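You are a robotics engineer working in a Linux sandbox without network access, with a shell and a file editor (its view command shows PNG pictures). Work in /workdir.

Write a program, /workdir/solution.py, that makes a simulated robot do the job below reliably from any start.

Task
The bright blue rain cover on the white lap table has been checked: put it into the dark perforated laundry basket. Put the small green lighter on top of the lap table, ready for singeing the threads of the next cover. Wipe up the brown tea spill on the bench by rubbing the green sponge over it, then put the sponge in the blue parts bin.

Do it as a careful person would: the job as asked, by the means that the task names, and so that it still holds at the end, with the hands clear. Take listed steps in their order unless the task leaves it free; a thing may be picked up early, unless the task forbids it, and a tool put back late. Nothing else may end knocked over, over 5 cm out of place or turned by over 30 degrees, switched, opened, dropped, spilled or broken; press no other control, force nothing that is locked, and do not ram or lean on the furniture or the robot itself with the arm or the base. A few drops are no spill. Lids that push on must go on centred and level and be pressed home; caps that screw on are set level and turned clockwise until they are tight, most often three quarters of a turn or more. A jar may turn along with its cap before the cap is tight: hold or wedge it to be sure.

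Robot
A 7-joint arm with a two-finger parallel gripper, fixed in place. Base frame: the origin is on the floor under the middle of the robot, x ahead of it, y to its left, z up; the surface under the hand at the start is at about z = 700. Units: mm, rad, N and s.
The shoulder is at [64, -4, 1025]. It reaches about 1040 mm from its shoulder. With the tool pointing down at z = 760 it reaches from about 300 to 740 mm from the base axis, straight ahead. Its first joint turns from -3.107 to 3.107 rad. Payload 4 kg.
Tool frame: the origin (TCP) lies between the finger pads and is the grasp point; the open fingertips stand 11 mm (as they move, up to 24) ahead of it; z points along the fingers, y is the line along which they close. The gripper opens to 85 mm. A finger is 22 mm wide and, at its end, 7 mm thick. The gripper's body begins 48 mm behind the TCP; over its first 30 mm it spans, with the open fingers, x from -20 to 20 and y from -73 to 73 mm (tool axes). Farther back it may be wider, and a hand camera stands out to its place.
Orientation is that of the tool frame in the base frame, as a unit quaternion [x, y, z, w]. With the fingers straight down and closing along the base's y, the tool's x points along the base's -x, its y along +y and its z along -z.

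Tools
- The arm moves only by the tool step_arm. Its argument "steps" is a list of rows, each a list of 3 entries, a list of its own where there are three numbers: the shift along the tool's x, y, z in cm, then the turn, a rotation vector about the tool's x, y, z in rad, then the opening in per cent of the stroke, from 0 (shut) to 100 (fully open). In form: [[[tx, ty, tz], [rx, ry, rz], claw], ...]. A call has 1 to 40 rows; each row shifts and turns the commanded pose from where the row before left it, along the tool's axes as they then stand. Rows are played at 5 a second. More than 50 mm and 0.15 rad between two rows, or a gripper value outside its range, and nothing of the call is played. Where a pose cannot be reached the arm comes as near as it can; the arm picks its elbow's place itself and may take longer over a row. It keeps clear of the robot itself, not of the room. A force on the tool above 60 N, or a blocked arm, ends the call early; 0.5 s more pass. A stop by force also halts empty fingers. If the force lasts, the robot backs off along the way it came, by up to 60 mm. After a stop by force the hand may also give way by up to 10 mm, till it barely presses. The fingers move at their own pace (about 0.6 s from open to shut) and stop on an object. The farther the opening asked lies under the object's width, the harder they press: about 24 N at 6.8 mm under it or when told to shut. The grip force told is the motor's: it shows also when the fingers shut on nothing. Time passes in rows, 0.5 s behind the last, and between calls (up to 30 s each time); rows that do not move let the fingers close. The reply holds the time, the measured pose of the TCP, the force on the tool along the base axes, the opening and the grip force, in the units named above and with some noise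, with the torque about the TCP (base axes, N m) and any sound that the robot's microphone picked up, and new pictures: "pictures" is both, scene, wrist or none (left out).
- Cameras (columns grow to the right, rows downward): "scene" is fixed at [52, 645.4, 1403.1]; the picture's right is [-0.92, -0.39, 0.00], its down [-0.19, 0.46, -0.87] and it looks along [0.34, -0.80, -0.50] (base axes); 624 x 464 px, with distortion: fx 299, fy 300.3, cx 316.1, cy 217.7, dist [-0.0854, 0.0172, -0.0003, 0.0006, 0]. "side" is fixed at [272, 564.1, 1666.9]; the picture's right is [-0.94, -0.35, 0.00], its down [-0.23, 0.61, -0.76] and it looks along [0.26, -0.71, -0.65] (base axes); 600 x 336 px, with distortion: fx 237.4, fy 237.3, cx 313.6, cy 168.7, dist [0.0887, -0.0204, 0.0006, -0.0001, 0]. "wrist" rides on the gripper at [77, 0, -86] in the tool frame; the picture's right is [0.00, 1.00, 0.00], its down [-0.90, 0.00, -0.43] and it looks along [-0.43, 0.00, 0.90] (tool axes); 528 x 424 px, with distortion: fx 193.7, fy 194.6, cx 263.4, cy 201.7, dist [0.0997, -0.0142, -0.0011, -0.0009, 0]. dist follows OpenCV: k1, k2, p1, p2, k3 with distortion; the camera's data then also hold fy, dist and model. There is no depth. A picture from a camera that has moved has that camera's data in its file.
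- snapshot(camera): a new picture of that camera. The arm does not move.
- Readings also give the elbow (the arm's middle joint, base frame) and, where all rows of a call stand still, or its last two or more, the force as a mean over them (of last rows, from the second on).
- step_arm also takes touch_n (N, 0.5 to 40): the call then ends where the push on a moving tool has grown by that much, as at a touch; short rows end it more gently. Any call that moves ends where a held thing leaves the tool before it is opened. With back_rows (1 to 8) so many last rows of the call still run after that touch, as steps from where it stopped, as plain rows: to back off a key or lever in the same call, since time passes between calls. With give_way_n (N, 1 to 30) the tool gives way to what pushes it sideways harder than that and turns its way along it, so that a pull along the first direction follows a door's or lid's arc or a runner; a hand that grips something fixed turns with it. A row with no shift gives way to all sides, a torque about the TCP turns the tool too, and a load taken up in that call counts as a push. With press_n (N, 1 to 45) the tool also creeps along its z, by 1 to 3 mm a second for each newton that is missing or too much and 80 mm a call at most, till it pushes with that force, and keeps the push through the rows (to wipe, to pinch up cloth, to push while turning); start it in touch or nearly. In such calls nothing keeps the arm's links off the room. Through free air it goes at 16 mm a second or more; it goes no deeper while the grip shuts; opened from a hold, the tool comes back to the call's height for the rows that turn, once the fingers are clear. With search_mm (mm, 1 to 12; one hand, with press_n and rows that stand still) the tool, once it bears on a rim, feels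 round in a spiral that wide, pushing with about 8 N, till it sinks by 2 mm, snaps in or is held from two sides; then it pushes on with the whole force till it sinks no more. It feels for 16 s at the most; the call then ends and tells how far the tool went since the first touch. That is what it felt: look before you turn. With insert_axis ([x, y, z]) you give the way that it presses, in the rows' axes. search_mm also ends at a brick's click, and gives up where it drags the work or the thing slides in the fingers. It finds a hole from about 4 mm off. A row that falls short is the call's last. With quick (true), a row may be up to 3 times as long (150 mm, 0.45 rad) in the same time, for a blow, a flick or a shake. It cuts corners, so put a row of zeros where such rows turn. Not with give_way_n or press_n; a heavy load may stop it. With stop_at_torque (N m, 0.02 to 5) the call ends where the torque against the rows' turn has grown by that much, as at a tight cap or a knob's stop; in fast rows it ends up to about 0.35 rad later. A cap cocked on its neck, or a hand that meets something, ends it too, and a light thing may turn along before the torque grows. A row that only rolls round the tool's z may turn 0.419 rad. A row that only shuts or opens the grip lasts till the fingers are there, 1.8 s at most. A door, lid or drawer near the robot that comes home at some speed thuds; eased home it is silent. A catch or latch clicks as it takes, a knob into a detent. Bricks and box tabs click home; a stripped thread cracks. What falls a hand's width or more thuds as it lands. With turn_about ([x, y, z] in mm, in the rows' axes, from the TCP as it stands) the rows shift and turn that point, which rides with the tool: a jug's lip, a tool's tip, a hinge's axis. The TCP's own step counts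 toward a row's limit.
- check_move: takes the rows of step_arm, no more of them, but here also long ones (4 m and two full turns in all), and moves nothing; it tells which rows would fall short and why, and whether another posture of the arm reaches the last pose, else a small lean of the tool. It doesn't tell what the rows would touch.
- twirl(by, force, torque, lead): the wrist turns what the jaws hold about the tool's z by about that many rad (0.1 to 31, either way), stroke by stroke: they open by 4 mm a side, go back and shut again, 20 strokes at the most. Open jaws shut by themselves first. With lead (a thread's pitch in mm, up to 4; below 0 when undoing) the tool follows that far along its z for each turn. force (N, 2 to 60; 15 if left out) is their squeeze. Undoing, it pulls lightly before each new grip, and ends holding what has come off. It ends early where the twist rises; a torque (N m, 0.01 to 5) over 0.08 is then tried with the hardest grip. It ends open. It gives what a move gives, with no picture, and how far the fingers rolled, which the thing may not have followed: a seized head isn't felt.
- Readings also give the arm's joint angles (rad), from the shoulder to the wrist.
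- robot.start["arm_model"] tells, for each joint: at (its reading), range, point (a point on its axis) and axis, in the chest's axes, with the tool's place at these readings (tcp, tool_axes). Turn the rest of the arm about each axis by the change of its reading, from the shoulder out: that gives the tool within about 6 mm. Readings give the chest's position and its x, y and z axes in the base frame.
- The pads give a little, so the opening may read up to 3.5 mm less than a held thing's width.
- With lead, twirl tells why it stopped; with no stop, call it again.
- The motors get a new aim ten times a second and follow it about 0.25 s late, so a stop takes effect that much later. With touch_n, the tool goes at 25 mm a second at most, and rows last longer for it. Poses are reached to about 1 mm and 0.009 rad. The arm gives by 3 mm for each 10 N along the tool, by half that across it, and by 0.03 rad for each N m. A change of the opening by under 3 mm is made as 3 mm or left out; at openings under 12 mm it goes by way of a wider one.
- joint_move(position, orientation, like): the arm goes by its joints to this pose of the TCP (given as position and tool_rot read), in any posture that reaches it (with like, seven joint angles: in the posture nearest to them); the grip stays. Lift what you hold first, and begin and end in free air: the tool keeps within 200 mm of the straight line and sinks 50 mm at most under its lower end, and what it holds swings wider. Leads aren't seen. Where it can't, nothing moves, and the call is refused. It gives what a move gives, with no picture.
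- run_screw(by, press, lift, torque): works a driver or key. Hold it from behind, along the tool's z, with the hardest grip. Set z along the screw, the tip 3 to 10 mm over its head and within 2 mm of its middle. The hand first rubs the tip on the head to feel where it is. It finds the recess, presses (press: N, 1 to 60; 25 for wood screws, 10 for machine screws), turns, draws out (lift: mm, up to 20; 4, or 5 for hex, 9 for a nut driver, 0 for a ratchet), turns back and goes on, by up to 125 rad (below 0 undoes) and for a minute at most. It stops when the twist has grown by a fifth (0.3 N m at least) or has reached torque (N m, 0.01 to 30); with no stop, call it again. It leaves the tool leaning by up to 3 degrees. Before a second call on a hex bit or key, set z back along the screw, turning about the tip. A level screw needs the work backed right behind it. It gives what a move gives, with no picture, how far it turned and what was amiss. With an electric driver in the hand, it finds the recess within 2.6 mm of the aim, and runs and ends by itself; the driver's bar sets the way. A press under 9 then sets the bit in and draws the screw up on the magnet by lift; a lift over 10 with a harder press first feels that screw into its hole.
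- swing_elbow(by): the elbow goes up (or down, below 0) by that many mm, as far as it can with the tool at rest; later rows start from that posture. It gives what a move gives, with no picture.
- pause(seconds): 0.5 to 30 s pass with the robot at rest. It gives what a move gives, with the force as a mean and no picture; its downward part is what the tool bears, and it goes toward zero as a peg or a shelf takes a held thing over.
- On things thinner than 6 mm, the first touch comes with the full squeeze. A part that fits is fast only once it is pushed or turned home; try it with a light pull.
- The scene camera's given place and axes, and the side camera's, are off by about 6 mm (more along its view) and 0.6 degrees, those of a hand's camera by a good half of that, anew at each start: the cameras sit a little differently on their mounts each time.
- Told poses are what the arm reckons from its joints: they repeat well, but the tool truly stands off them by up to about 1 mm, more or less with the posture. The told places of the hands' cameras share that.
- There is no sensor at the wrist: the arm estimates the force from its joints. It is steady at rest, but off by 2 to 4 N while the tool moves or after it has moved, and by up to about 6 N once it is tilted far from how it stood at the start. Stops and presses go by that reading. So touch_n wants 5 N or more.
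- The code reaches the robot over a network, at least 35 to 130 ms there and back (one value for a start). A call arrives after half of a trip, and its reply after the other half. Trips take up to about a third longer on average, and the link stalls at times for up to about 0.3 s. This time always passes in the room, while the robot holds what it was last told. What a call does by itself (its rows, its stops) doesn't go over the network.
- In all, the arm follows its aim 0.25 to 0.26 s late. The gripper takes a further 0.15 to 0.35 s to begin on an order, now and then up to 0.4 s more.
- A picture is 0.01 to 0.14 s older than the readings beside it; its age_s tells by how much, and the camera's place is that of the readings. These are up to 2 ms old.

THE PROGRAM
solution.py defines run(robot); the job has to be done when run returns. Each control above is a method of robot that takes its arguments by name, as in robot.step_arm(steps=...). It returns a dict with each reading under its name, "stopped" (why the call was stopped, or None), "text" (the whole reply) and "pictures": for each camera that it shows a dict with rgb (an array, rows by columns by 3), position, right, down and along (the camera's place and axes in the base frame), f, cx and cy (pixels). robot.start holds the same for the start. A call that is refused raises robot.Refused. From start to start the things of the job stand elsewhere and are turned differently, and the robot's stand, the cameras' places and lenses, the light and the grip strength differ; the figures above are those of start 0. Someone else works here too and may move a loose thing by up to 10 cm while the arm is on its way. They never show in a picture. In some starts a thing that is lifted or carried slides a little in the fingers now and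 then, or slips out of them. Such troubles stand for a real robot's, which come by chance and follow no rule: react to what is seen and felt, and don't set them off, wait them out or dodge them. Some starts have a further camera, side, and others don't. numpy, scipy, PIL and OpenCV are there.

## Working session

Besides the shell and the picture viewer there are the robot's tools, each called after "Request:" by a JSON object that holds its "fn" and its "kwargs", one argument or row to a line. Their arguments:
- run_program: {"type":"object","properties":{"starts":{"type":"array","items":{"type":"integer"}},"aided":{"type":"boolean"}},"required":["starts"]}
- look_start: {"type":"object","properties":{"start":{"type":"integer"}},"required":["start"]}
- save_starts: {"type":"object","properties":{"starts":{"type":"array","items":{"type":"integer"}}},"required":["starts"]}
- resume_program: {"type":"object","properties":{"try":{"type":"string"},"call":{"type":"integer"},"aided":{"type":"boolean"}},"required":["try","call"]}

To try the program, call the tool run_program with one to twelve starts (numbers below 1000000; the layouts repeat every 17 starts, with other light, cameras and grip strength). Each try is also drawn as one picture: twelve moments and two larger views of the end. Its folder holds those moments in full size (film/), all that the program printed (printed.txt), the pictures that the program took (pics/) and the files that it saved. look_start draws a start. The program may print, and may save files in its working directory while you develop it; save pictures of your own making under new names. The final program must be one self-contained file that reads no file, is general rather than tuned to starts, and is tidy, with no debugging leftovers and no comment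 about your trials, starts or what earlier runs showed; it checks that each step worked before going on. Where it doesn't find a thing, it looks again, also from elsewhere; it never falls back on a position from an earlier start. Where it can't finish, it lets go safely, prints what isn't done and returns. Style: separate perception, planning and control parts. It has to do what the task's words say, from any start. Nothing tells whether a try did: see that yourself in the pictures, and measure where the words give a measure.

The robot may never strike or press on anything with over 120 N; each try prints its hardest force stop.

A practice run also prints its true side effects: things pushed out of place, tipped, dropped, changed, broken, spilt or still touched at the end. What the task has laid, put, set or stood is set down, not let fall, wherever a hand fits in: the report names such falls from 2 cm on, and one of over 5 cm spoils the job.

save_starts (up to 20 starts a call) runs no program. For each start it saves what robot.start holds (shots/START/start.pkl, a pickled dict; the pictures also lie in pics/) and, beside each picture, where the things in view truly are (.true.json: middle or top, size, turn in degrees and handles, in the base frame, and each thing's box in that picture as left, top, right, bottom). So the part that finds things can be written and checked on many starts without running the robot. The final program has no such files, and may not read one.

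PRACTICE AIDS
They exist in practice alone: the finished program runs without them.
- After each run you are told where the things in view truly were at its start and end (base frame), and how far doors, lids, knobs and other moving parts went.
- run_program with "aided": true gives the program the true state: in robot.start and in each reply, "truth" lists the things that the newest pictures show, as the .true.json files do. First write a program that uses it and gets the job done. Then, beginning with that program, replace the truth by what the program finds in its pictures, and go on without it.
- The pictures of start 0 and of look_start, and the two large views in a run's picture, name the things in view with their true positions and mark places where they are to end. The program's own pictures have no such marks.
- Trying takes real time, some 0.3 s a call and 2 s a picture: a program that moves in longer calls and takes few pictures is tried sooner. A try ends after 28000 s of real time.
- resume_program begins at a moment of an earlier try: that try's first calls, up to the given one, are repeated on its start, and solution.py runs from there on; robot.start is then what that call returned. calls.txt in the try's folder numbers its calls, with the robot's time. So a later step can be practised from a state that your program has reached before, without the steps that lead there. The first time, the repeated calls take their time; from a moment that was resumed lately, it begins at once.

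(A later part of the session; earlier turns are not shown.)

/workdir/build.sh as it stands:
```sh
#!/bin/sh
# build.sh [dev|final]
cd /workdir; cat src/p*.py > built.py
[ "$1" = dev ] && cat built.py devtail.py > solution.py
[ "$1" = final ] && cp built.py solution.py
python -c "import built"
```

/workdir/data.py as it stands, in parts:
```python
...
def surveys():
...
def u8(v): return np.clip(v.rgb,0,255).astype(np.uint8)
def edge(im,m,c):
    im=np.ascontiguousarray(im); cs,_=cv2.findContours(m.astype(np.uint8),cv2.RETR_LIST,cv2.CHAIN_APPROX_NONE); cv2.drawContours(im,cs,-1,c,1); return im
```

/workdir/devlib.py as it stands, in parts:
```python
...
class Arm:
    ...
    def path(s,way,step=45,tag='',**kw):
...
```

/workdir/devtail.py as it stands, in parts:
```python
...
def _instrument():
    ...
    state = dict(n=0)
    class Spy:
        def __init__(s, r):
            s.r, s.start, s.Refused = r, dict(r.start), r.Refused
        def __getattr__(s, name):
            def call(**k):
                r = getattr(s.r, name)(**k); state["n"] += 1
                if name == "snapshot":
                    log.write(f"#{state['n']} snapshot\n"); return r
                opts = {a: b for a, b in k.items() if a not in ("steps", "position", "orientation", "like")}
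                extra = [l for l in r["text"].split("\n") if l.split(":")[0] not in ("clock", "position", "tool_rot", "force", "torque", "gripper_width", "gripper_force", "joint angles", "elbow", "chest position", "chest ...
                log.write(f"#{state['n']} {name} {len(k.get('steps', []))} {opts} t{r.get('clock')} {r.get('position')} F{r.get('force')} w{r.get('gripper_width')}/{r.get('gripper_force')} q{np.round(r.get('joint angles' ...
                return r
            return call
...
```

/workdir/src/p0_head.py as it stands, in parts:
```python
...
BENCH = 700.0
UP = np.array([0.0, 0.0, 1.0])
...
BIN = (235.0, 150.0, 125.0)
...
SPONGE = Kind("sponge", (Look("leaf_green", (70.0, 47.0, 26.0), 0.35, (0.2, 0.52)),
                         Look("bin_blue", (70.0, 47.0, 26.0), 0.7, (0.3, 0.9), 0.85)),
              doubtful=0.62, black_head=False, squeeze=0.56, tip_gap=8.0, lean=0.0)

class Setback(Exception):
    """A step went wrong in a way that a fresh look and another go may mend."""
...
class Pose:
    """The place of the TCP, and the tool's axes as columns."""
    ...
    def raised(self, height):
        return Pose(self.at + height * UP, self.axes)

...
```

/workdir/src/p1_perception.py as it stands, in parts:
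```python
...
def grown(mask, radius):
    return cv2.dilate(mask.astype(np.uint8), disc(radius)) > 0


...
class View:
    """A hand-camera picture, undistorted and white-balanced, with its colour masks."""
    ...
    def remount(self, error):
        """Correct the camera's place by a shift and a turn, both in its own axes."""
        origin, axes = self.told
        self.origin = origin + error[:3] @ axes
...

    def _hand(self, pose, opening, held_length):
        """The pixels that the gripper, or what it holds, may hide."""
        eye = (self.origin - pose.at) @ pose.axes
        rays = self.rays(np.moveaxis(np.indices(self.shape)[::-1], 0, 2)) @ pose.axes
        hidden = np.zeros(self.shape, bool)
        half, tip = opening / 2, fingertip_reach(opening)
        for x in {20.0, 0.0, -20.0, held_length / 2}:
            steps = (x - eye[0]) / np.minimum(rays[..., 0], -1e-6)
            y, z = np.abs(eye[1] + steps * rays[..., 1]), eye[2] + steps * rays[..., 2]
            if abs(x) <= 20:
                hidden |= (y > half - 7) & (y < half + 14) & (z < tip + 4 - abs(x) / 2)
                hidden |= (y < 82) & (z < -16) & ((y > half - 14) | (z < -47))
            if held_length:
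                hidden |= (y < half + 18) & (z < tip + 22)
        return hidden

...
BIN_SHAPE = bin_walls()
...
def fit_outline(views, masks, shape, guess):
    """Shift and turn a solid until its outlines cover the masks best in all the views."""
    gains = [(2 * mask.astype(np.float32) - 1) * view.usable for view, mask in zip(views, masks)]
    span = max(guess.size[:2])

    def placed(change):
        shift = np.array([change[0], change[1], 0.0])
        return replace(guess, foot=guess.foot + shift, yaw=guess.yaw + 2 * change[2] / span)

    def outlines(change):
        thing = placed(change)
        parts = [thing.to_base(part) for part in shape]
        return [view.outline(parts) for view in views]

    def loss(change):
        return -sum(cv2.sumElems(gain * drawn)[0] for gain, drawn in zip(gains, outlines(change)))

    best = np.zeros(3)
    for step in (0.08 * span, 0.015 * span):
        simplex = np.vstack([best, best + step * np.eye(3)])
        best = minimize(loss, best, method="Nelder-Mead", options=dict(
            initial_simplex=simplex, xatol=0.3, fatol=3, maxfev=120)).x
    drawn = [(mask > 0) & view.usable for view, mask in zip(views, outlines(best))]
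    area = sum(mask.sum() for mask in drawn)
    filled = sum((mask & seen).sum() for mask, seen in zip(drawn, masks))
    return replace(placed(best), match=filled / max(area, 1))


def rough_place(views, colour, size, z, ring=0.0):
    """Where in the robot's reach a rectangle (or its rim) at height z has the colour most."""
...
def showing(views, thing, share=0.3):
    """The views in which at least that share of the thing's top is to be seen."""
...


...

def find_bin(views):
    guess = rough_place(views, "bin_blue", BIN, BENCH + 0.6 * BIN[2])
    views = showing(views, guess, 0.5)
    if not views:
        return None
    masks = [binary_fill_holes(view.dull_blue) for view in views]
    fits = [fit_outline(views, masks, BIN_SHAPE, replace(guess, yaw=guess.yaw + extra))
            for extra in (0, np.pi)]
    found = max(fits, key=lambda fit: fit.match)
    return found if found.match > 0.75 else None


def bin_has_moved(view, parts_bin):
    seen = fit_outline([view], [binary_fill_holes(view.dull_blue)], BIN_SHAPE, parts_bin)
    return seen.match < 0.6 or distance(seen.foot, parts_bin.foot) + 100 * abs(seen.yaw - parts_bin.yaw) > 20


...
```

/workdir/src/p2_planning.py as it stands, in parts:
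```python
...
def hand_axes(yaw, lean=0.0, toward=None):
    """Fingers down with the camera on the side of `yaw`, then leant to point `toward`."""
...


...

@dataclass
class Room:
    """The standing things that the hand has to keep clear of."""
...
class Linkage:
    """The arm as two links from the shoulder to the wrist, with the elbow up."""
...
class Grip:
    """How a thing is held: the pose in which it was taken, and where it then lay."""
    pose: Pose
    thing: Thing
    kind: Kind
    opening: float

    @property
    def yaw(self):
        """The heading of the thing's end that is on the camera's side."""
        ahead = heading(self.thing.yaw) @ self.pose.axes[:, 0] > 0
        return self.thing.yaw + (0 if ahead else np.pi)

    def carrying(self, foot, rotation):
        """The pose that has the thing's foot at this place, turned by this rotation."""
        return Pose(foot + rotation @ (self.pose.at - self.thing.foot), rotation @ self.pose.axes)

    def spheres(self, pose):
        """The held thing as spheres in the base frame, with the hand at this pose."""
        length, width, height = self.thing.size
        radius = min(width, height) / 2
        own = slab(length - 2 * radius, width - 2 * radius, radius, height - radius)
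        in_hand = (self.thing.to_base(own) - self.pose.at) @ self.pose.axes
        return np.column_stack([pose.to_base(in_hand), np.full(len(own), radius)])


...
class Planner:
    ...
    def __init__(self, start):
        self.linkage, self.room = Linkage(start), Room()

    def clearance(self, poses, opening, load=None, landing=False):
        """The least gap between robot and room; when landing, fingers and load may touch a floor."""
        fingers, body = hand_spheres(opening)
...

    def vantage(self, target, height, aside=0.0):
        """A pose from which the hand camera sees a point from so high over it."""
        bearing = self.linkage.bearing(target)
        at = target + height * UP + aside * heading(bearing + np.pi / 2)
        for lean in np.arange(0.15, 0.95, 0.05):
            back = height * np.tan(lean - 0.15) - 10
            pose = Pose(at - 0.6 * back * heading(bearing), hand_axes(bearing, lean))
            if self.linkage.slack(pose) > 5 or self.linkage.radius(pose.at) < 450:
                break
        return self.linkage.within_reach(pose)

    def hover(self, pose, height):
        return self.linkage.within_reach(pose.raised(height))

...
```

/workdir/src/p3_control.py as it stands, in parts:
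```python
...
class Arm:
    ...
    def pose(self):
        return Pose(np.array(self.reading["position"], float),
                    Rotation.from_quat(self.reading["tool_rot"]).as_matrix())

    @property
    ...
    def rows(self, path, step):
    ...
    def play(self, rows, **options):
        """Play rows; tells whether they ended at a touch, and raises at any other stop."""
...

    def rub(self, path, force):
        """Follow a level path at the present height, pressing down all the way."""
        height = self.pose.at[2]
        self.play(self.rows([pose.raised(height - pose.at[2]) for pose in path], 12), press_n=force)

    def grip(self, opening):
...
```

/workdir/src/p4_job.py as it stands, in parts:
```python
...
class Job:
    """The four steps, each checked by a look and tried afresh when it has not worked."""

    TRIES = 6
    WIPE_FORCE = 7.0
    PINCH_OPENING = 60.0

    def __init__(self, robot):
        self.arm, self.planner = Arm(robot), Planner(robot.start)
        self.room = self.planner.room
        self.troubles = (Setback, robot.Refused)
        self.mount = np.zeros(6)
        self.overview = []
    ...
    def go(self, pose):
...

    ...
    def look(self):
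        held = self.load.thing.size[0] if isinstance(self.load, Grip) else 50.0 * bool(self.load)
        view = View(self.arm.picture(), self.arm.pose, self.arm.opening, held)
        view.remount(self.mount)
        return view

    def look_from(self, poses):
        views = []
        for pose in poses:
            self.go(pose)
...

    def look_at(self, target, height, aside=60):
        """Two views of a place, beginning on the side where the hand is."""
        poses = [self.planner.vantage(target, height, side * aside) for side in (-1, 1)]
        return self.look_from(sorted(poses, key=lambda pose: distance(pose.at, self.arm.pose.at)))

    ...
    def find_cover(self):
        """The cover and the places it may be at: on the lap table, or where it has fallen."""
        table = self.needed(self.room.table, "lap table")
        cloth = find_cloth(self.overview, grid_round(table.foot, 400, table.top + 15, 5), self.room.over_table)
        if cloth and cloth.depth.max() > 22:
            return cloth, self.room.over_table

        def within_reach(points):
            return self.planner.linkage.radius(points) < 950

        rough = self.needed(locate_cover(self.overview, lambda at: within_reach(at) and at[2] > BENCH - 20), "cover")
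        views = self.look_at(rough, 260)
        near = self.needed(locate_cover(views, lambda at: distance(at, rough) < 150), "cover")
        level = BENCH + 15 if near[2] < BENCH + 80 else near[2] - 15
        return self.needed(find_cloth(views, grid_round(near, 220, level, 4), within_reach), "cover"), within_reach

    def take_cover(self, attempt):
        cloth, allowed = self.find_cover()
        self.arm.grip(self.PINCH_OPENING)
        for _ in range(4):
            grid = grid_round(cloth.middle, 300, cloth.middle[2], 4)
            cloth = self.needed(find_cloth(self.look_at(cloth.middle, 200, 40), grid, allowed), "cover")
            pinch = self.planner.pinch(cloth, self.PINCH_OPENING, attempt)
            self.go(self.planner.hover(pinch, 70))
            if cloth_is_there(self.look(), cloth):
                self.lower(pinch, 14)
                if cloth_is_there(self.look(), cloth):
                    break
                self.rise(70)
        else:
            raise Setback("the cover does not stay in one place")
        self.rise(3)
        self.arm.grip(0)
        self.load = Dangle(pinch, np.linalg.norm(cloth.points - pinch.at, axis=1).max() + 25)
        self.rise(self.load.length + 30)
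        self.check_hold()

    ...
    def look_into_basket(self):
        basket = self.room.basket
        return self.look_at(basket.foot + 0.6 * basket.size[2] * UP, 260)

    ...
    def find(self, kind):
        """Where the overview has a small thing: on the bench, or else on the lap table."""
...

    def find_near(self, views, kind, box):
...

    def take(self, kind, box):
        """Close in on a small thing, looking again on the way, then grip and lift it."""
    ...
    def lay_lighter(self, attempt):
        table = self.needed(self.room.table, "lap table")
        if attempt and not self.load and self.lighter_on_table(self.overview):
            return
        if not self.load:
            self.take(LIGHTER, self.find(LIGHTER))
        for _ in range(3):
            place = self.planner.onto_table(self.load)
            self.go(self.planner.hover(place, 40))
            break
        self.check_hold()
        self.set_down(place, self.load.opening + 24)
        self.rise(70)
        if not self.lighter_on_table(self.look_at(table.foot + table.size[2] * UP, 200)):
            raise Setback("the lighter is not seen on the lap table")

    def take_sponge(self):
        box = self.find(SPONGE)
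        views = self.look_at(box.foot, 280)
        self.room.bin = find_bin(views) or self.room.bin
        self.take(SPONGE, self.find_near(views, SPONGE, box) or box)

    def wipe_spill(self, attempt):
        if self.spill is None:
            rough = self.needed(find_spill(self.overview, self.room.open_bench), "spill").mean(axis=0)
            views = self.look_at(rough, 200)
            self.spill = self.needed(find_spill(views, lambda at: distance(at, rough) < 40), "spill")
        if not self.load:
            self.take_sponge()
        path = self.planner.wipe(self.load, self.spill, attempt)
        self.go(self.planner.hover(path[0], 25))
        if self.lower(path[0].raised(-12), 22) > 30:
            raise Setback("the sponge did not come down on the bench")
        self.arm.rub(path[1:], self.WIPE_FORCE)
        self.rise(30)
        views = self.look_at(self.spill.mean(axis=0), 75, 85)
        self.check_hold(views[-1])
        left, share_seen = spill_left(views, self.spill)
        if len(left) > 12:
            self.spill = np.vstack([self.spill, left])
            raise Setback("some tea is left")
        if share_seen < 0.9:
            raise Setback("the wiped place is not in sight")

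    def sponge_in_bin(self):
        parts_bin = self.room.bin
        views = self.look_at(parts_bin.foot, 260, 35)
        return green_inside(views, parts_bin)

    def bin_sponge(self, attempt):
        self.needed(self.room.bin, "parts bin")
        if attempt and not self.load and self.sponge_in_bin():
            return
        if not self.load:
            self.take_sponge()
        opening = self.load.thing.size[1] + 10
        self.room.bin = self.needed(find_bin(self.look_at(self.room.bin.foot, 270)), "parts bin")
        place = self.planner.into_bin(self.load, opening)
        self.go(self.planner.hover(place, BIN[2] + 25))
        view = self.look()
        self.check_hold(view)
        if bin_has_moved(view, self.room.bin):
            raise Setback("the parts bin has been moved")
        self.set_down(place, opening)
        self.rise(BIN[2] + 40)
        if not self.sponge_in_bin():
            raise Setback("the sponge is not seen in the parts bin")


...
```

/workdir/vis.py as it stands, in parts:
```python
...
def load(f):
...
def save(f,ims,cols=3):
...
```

View /workdir/v/a.png

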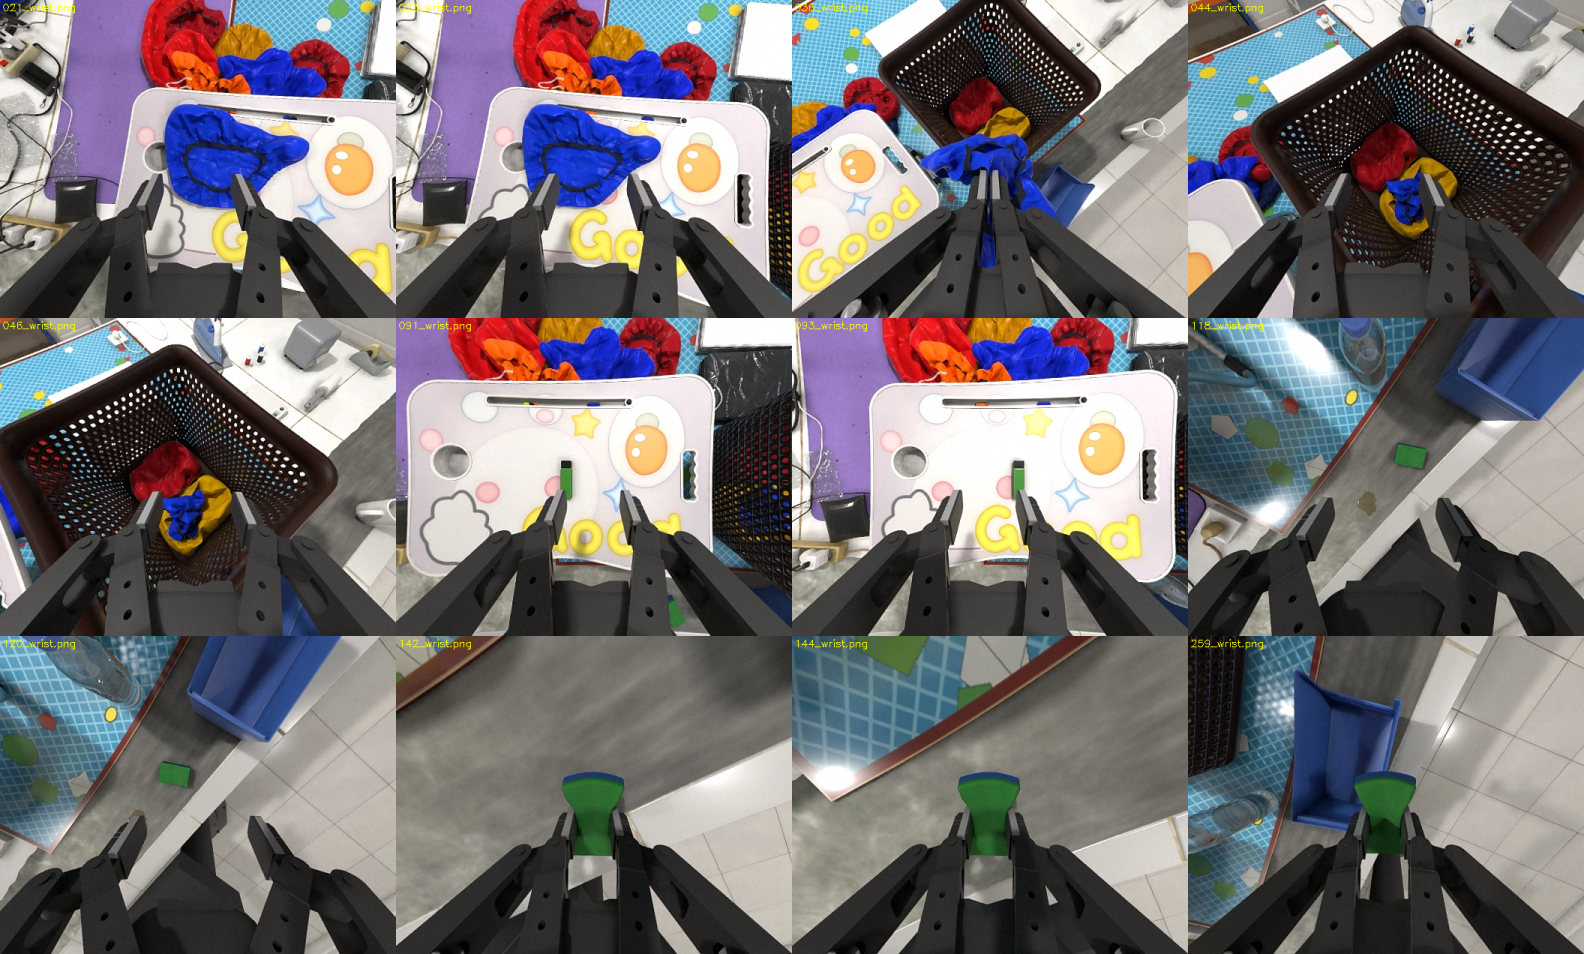

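```bash
cd /workdir; python - <<'E'
p='src/p2_planning.py'; s=open(p).read()
a=s.index("    def vantage("); b=s.index("    def hover(")
s=s[:a]+'''    def vantages(self, target, span, aside, opening, load):
        """Two poses, side by side, that have a point in the part of the picture free of the hand."""
        bearing = self.linkage.bearing(target)
        sight = np.array([0.0 if load else -0.12, 0.0, 1.0])
        options = []
        for lean, roll, farther in itertools.product(
                np.arange(-0.4, 1.0, 0.05), (0, -0.7, 0.7, -1.4, 1.4), (0, 60, 140)):
            axes = hand_axes(bearing + roll, lean, bearing)
            poses = [Pose(target - axes @ ((span + farther) * sight + self.camera + [0, side * aside, 0]), axes)
                     for side in (-1, 1)]
            slack = min(self.linkage.slack(pose) for pose in poses)
            if slack > 0:
                options.append((40 * abs(lean - 0.1) + 8 * abs(roll) + farther / 6, poses))
        for _, poses in sorted(options, key=lambda option: option[0]):
            if self.clearance(poses, opening, load) > 32:
                return poses
        raise Setback("no place to look from")

'''+s[b:]
s=s.replace('''        self.linkage, self.room = Linkage(start), Room()
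''','''        self.linkage, self.room = Linkage(start), Room()
        hand = pose_of(start)
        self.camera = (start["pictures"]["wrist"]["position"] - hand.at) @ hand.axes
''')
open(p,'w').write(s)

p='src/p0_head.py'; s=open(p).read()
s=s.replace('''@dataclass
class Thing:''','''def pose_of(reading):
    return Pose(np.array(reading["position"], float), Rotation.from_quat(reading["tool_rot"]).as_matrix())


@dataclass
class Thing:''')
open(p,'w').write(s)
p='src/p3_control.py'; s=open(p).read()
s=s.replace('''        return Pose(np.array(self.reading["position"], float),
                    Rotation.from_quat(self.reading["tool_rot"]).as_matrix())
''','''        return pose_of(self.reading)
''')
s=s.replace('''    def rub(self, path, force):
        """Follow a level path at the present height, pressing down all the way."""
        height = self.pose.at[2]
        self.play(self.rows([pose.raised(height - pose.at[2]) for pose in path], 12), press_n=force)
''','''    @property
    def push(self):
        """The force that the tool reads against its fingers' direction."""
        return float(-np.array(self.reading["force"]) @ self.pose.axes[:, 2])

    def rub(self, path, force):
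        """Follow a level path at the present height, pressing down all the way."""
        height = self.pose.at[2]
        self.play(self.rows([pose.raised(height - pose.at[2]) for pose in path], 12), press_n=force)
''')
open(p,'w').write(s)

p='src/p4_job.py'; s=open(p).read()
s=s.replace('''    def look_at(self, target, height, aside=60):
        """Two views of a place, beginning on the side where the hand is."""
        poses = [self.planner.vantage(target, height, side * aside) for side in (-1, 1)]
''','''    def look_at(self, target, span, aside=50):
        """Two views of a place from so far off, beginning on the side where the hand is."""
        poses = self.planner.vantages(target, span, aside, self.arm.opening, self.load)
''')
s=s.replace("self.look_at(rough, 260)","self.look_at(rough, 360)")
s=s.replace("self.look_at(cloth.middle, 200, 40)","self.look_at(cloth.middle, 320, 40)")
s=s.replace("self.look_at(basket.foot + 0.6 * basket.size[2] * UP, 260)","self.look_at(basket.foot + 0.4 * basket.size[2] * UP, 460, 60)")
s=s.replace("self.look_at(table.foot + table.size[2] * UP, 200)","self.look_at(place.at, 260)")
s=s.replace('''        box = self.find(SPONGE)
        views = self.look_at(box.foot, 280)
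        self.room.bin = find_bin(views) or self.room.bin
        self.take(SPONGE, self.find_near(views, SPONGE, box) or box)
''','''        box = self.find(SPONGE)
        if self.room.bin:
            self.room.bin = find_bin(self.look_at_bin(), self.room.bin) or self.room.bin
        self.take(SPONGE, box)

    def look_at_bin(self):
        return self.look_at(self.room.bin.foot + 60 * UP, 400, 130 if self.load else 60)
''')
s=s.replace("self.look_at(rough, 200)","self.look_at(rough, 280)")
s=s.replace("self.look_at(self.spill.mean(axis=0), 75, 85)","self.look_at(self.spill.mean(axis=0), 220, 50)")
s=s.replace("self.look_at(parts_bin.foot, 260, 35)","self.look_at(parts_bin.foot, 380, 25)")
s=s.replace("find_bin(self.look_at(self.room.bin.foot, 270))","find_bin(self.look_at_bin(), self.room.bin)")
s=s.replace('''        self.go(self.planner.hover(path[0], 25))
''','''        self.go(self.planner.hover(path[0], 25))
        force = max(self.arm.push + self.WIPE_FORCE, 3.0)
''').replace("self.arm.rub(path[1:], self.WIPE_FORCE)","self.arm.rub(path[1:], force)").replace("WIPE_FORCE = 7.0","WIPE_FORCE = 6.0")
s=s.replace('''        view.remount(self.mount)
        return view

    def look_from''','''        view.remount(self.mount)
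        if isinstance(self.load, Dangle):
            view.overlook(view.bright_blue)
        return view

    def look_from''')
open(p,'w').write(s)

p='src/p1_perception.py'; s=open(p).read()
s=s.replace('''    def _hand(self''','''    def overlook(self, mask):
        self.usable = self.usable & ~grown(mask, 3)

    def _hand(self''')
s=s.replace('''    area = sum(mask.sum() for mask in drawn)
    filled = sum((mask & seen).sum() for mask, seen in zip(drawn, masks))
    return replace(placed(best), match=filled / max(area, 1))
''','''    filled = sum((mask & seen).sum() for mask, seen in zip(drawn, masks))
    area = sum((mask | (grown(mask, 12) & seen & view.usable)).sum()
               for view, mask, seen in zip(views, drawn, masks))
    return replace(placed(best), match=filled / max(area, 1))
''')
a=s.index("def find_bin("); b=s.index("def bin_has_moved")
s=s[:a]+'''def find_bin(views, earlier=None):
    guess = rough_place(views, "bin_blue", BIN, BENCH + 0.6 * BIN[2])
    views = showing(views, guess, 0.5)
    if not views:
        return None
    masks = [binary_fill_holes(view.dull_blue) for view in views]
    guesses = [replace(guess, yaw=guess.yaw + quarter * np.pi / 2) for quarter in range(4)]
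    fits = [fit_outline(views, masks, BIN_SHAPE, start) for start in guesses + [earlier] if start]
    found = max(fits, key=lambda fit: fit.match)
    return found if found.match > 0.8 else None


'''+s[b:]
open(p,'w').write(s)
p='src/p0_head.py'; s=open(p).read()
s=s.replace("tip_gap=8.0","tip_gap=9.0")
open(p,'w').write(s)

p='devtail.py'; s=open(p).read()
s=s.replace('''    class Spy:''','''    os.makedirs("views", exist_ok=True)
    _init, _remount = View.__init__, View.remount
    def init(s, picture, pose, opening, held=0.0):
        pic = dict(picture); pic["rgb"] = cv2.imencode(".png", np.asarray(pic["rgb"]))[1]
        pickle.dump((pic, pose.at, pose.axes, opening, held), open(f"views/{state['n']:03d}.pkl", "wb"))
        _init(s, picture, pose, opening, held)
    View.__init__ = init
    _me = G["mount_error"]
    def me(views):
        r = _me(views); pickle.dump(r, open("views/mount.pk", "wb")); return r
    G["mount_error"] = me
    class Spy:''')
open(p,'w').write(s)
E
cat >> data.py <<'E'
import os
def rundir(k):
    return sorted(glob.glob(f'/workdir/runs/*_start{k}'))[-1] if isinstance(k,int) else k
def rv(run,n):
    run=rundir(run); pic,at,axes,op,held=pickle.load(open(f'{run}/views/{n:03d}.pkl','rb'))
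    pic['rgb']=cv2.imdecode(pic['rgb'],1); v=B.View(pic,B.Pose(at,axes),op,held); v.pose=B.Pose(at,axes); v.n=n
    if os.path.exists(f'{run}/views/mount.pk'): v.remount(pickle.load(open(f'{run}/views/mount.pk','rb')))
    return v
def rvs(run): return sorted(int(f[-7:-4]) for f in glob.glob(rundir(run)+'/views/*.pkl'))
def show(vs,f='v/a.png',cols=4,scale=0.75,masks=()):
    ims=[]
    for v in vs:
        im=edge(u8(v),v.usable,(255,255,0))
        for m in masks: im=edge(im,getattr(v,m) if isinstance(m,str) else m(v),(255,0,255))
        cv2.putText(im,str(getattr(v,'n','')),(5,20),0,0.7,(255,0,0),2)
        ims.append(cv2.resize(im,None,fx=scale,fy=scale,interpolation=cv2.INTER_AREA))
    save(f,ims,cols)
E
cat > sv.py <<'E'
import sys
from data import *
run=int(sys.argv[1]) if sys.argv[1].isdigit() else sys.argv[1]
ns=[int(a) for a in sys.argv[2:] if a.isdigit()]; ms=[a for a in sys.argv[2:] if not a.isdigit()]
show([rv(run,n) for n in ns],masks=ms,cols=min(4,len(ns)),scale=0.75 if len(ns)>3 else 1)
E
./build.sh dev; cat > t14.py <<'E'
from data import *
S=surveys(); M=pickle.load(open('mount.pkl','rb'))
for s,d in S.items():
    T=d['T']; vs=views(d)[:7]
    for v in vs: v.remount(M[s])
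    o=[]
    for f,n in ((B.find_table,'lap table'),(B.find_basket,'laundry basket'),(B.find_bin,'parts bin')):
        t=f(vs); o.append(None if t is None else ((t.foot-T[n]['centre'])[:2].round().tolist(),round(float(t.match),2)))
    print(s,o)
E
python t14.py
```

```text
17 [([4.0, 3.0], 0.84), ([-2.0, 2.0], 0.95), ([-4.0, -0.0], 0.97)]
18 [([4.0, 3.0], 0.85), ([-0.0, 0.0], 0.87), ([-1.0, 2.0], 0.96)]
19 [([2.0, 1.0], 0.84), ([-2.0, -2.0], 0.86), ([1.0, 1.0], 0.96)]
20 [([8.0, 2.0], 0.84), ([0.0, -1.0], 0.95), ([1.0, 0.0], 0.98)]
21 [([-4.0, 2.0], 0.85), ([-1.0, 1.0], 0.93), ([1.0, 1.0], 0.97)]
22 [([-1.0, 3.0], 0.85), ([3.0, -2.0], 0.96), ([3.0, -2.0], 0.98)]
23 [([-4.0, 1.0], 0.85), ([-1.0, -3.0], 0.97), ([0.0, 2.0], 0.98)]
24 [([-3.0, 1.0], 0.85), ([1.0, -0.0], 0.87), ([2.0, 3.0], 0.97)]
25 [([-5.0, 1.0], 0.85), ([-2.0, -1.0], 0.9), ([-2.0, 1.0], 0.97)]
26 [([-2.0, 2.0], 0.86), ([1.0, -1.0], 0.88), ([3.0, 2.0], 0.95)]
27 [([-5.0, 0.0], 0.85), ([1.0, -1.0], 0.81), ([2.0, -1.0], 0.97)]
28 [([0.0, 3.0], 0.85), ([3.0, -1.0], 0.96), ([3.0, 3.0], 0.97)]
29 [([-3.0, 4.0], 0.86), ([-1.0, 1.0], 0.85), ([1.0, 4.0], 0.97)]
30 [([-3.0, 4.0], 0.85), ([-1.0, 0.0], 0.91), ([0.0, 2.0], 0.98)]
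31 [([-2.0, 2.0], 0.85), ([-0.0, 0.0], 0.97), ([2.0, 3.0], 0.96)]
32 [([-3.0, 4.0], 0.85), ([1.0, 0.0], 0.86), ([-0.0, 0.0], 0.95)]
33 [([4.0, 4.0], 0.85), ([1.0, 2.0], 0.96), ([2.0, 3.0], 0.97)]
```

```bash
cd /workdir; ./build.sh dev && wc -l built.py solution.py; grep -n "vantages\|def look_at_bin\|def overlook" built.py; ls runs | tail -3
```

```text
  1475 built.py
  1538 solution.py
  3013 total
191:    def overlook(self, mask):
925:    def vantages(self, target, span, aside, opening, load):
1201:        poses = self.planner.vantages(target, span, aside, self.arm.opening, self.load)
1423:    def look_at_bin(self):
007_start32
007_start33
008_start34
```

Request:
{"fn": "run_program", "kwargs": {
  "starts": [35,41]
}}

```text
start 35: the program ran to its end; ended at 279 s after 162 calls; force stops 0; side effects: none; picture: runs/009_start35/film.png
truly, at the start (base frame, mm): bright blue rain cover middle [894.0, 433.0, 960.0], its own corners (two of the hem, then the upper outer ends) [[809.0, 519.0, 967.0], [803.0, 382.0, 959.0], [954.0, 280.0, 971.0], [999.0, 547.0, 959.0]], the middle of its top edge [983.0, 417.0, 953.0], 90% lying open; laundry basket middle [820.0, -265.0, 874.0], turned -90.0 degrees; thread lighter middle [248.0, 181.0, 706.0], turned 102.0 degrees; lap table top top [830.0, 330.0, 950.0], turned -90.0 degrees; scouring sponge middle [380.0, 20.0, 713.0]; parts bin middle [360.0, -147.0, 762.0], turned 98.0 degrees
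truly, at the end (base frame, mm): bright blue rain cover middle [801.0, -246.0, 781.0], its own corners (two of the hem, then the upper outer ends) [[845.0, -243.0, 747.0], [728.0, -191.0, 771.0], [713.0, -291.0, 745.0], [880.0, -314.0, 783.0]], the middle of its top edge [773.0, -293.0, 807.0], 40% lying open; laundry basket middle [820.0, -265.0, 874.0], turned -90.0 degrees; thread lighter middle [808.0, 249.0, 956.0], turned 18.0 degrees; lap table top top [830.0, 330.0, 950.0], turned -90.0 degrees; scouring sponge middle [366.0, -163.0, 717.0]; parts bin middle [360.0, -147.0, 762.0], turned 98.0 degrees; bottle cap middle [558.0, -58.0, 891.0], turned 110.0 degrees; water bottle middle [558.0, -58.0, 799.0], turned 110.0 degrees
truly, parts that move: right folding leg turns from 0 (shut) to 96 (open) degrees: -0 at the start, -0 to -0 on the way, -0 at the end; left folding leg turns from 0 (shut) to 96 (open) degrees: -0 at the start, -0 to -0 on the way, -0 at the end
Could not put the rain cover into the laundry basket at try 1: the hand is empty
Could not put the lighter on the lap table at try 1: the lighter is not seen on the lap table
Could not put the lighter on the lap table at try 2: the lighter is not in sight
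Could not put the lighter on the lap table at try 3: the arm fell short of a pose
Could not put the lighter on the lap table at try 4: the arm fell short of a pose
Could not put the lighter on the lap table at try 5: the arm fell short of a pose
Could not put the lighter on the lap table at try 6: the arm fell short of a pose
Not done: put the lighter on the lap table

start 41: the program ran to its end; ended at 196 s after 99 calls; force stops 0; side effects: none; picture: runs/009_start41/film.png
truly, at the start (base frame, mm): bright blue rain cover middle [844.0, 283.0, 960.0], its own corners (two of the hem, then the upper outer ends) [[759.0, 370.0, 967.0], [753.0, 232.0, 959.0], [904.0, 130.0, 971.0], [949.0, 397.0, 959.0]], the middle of its top edge [933.0, 267.0, 953.0], 90% lying open; laundry basket middle [770.0, -415.0, 874.0], turned -90.0 degrees; thread lighter middle [280.0, 294.0, 706.0], turned 154.0 degrees; lap table top top [780.0, 180.0, 950.0], turned -90.0 degrees; scouring sponge middle [330.0, -130.0, 713.0]; parts bin middle [265.0, -280.0, 762.0], turned 26.0 degrees
truly, at the end (base frame, mm): bright blue rain cover middle [764.0, -433.0, 789.0], its own corners (two of the hem, then the upper outer ends) [[736.0, -404.0, 772.0], [698.0, -392.0, 816.0], [741.0, -401.0, 757.0], [842.0, -447.0, 737.0]], the middle of its top edge [808.0, -505.0, 776.0], 36% lying open; laundry basket middle [770.0, -415.0, 874.0], turned -90.0 degrees; thread lighter middle [791.0, 207.0, 956.0], turned -164.0 degrees; lap table top top [780.0, 180.0, 950.0], turned -90.0 degrees; scouring sponge middle [282.0, -270.0, 717.0]; parts bin middle [265.0, -280.0, 762.0], turned 26.0 degrees; bottle cap middle [508.0, -208.0, 891.0], turned 110.0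 degrees
truly, parts that move: left folding leg turns from 0 (shut) to 96 (open) degrees: -0 at the start, -0 to 0.1 on the way, 0.1 at the end; right folding leg turns from 0 (shut) to 96 (open) degrees: -0 at the start, -0 to -0 on the way, -0 at the end
The job is done.
```

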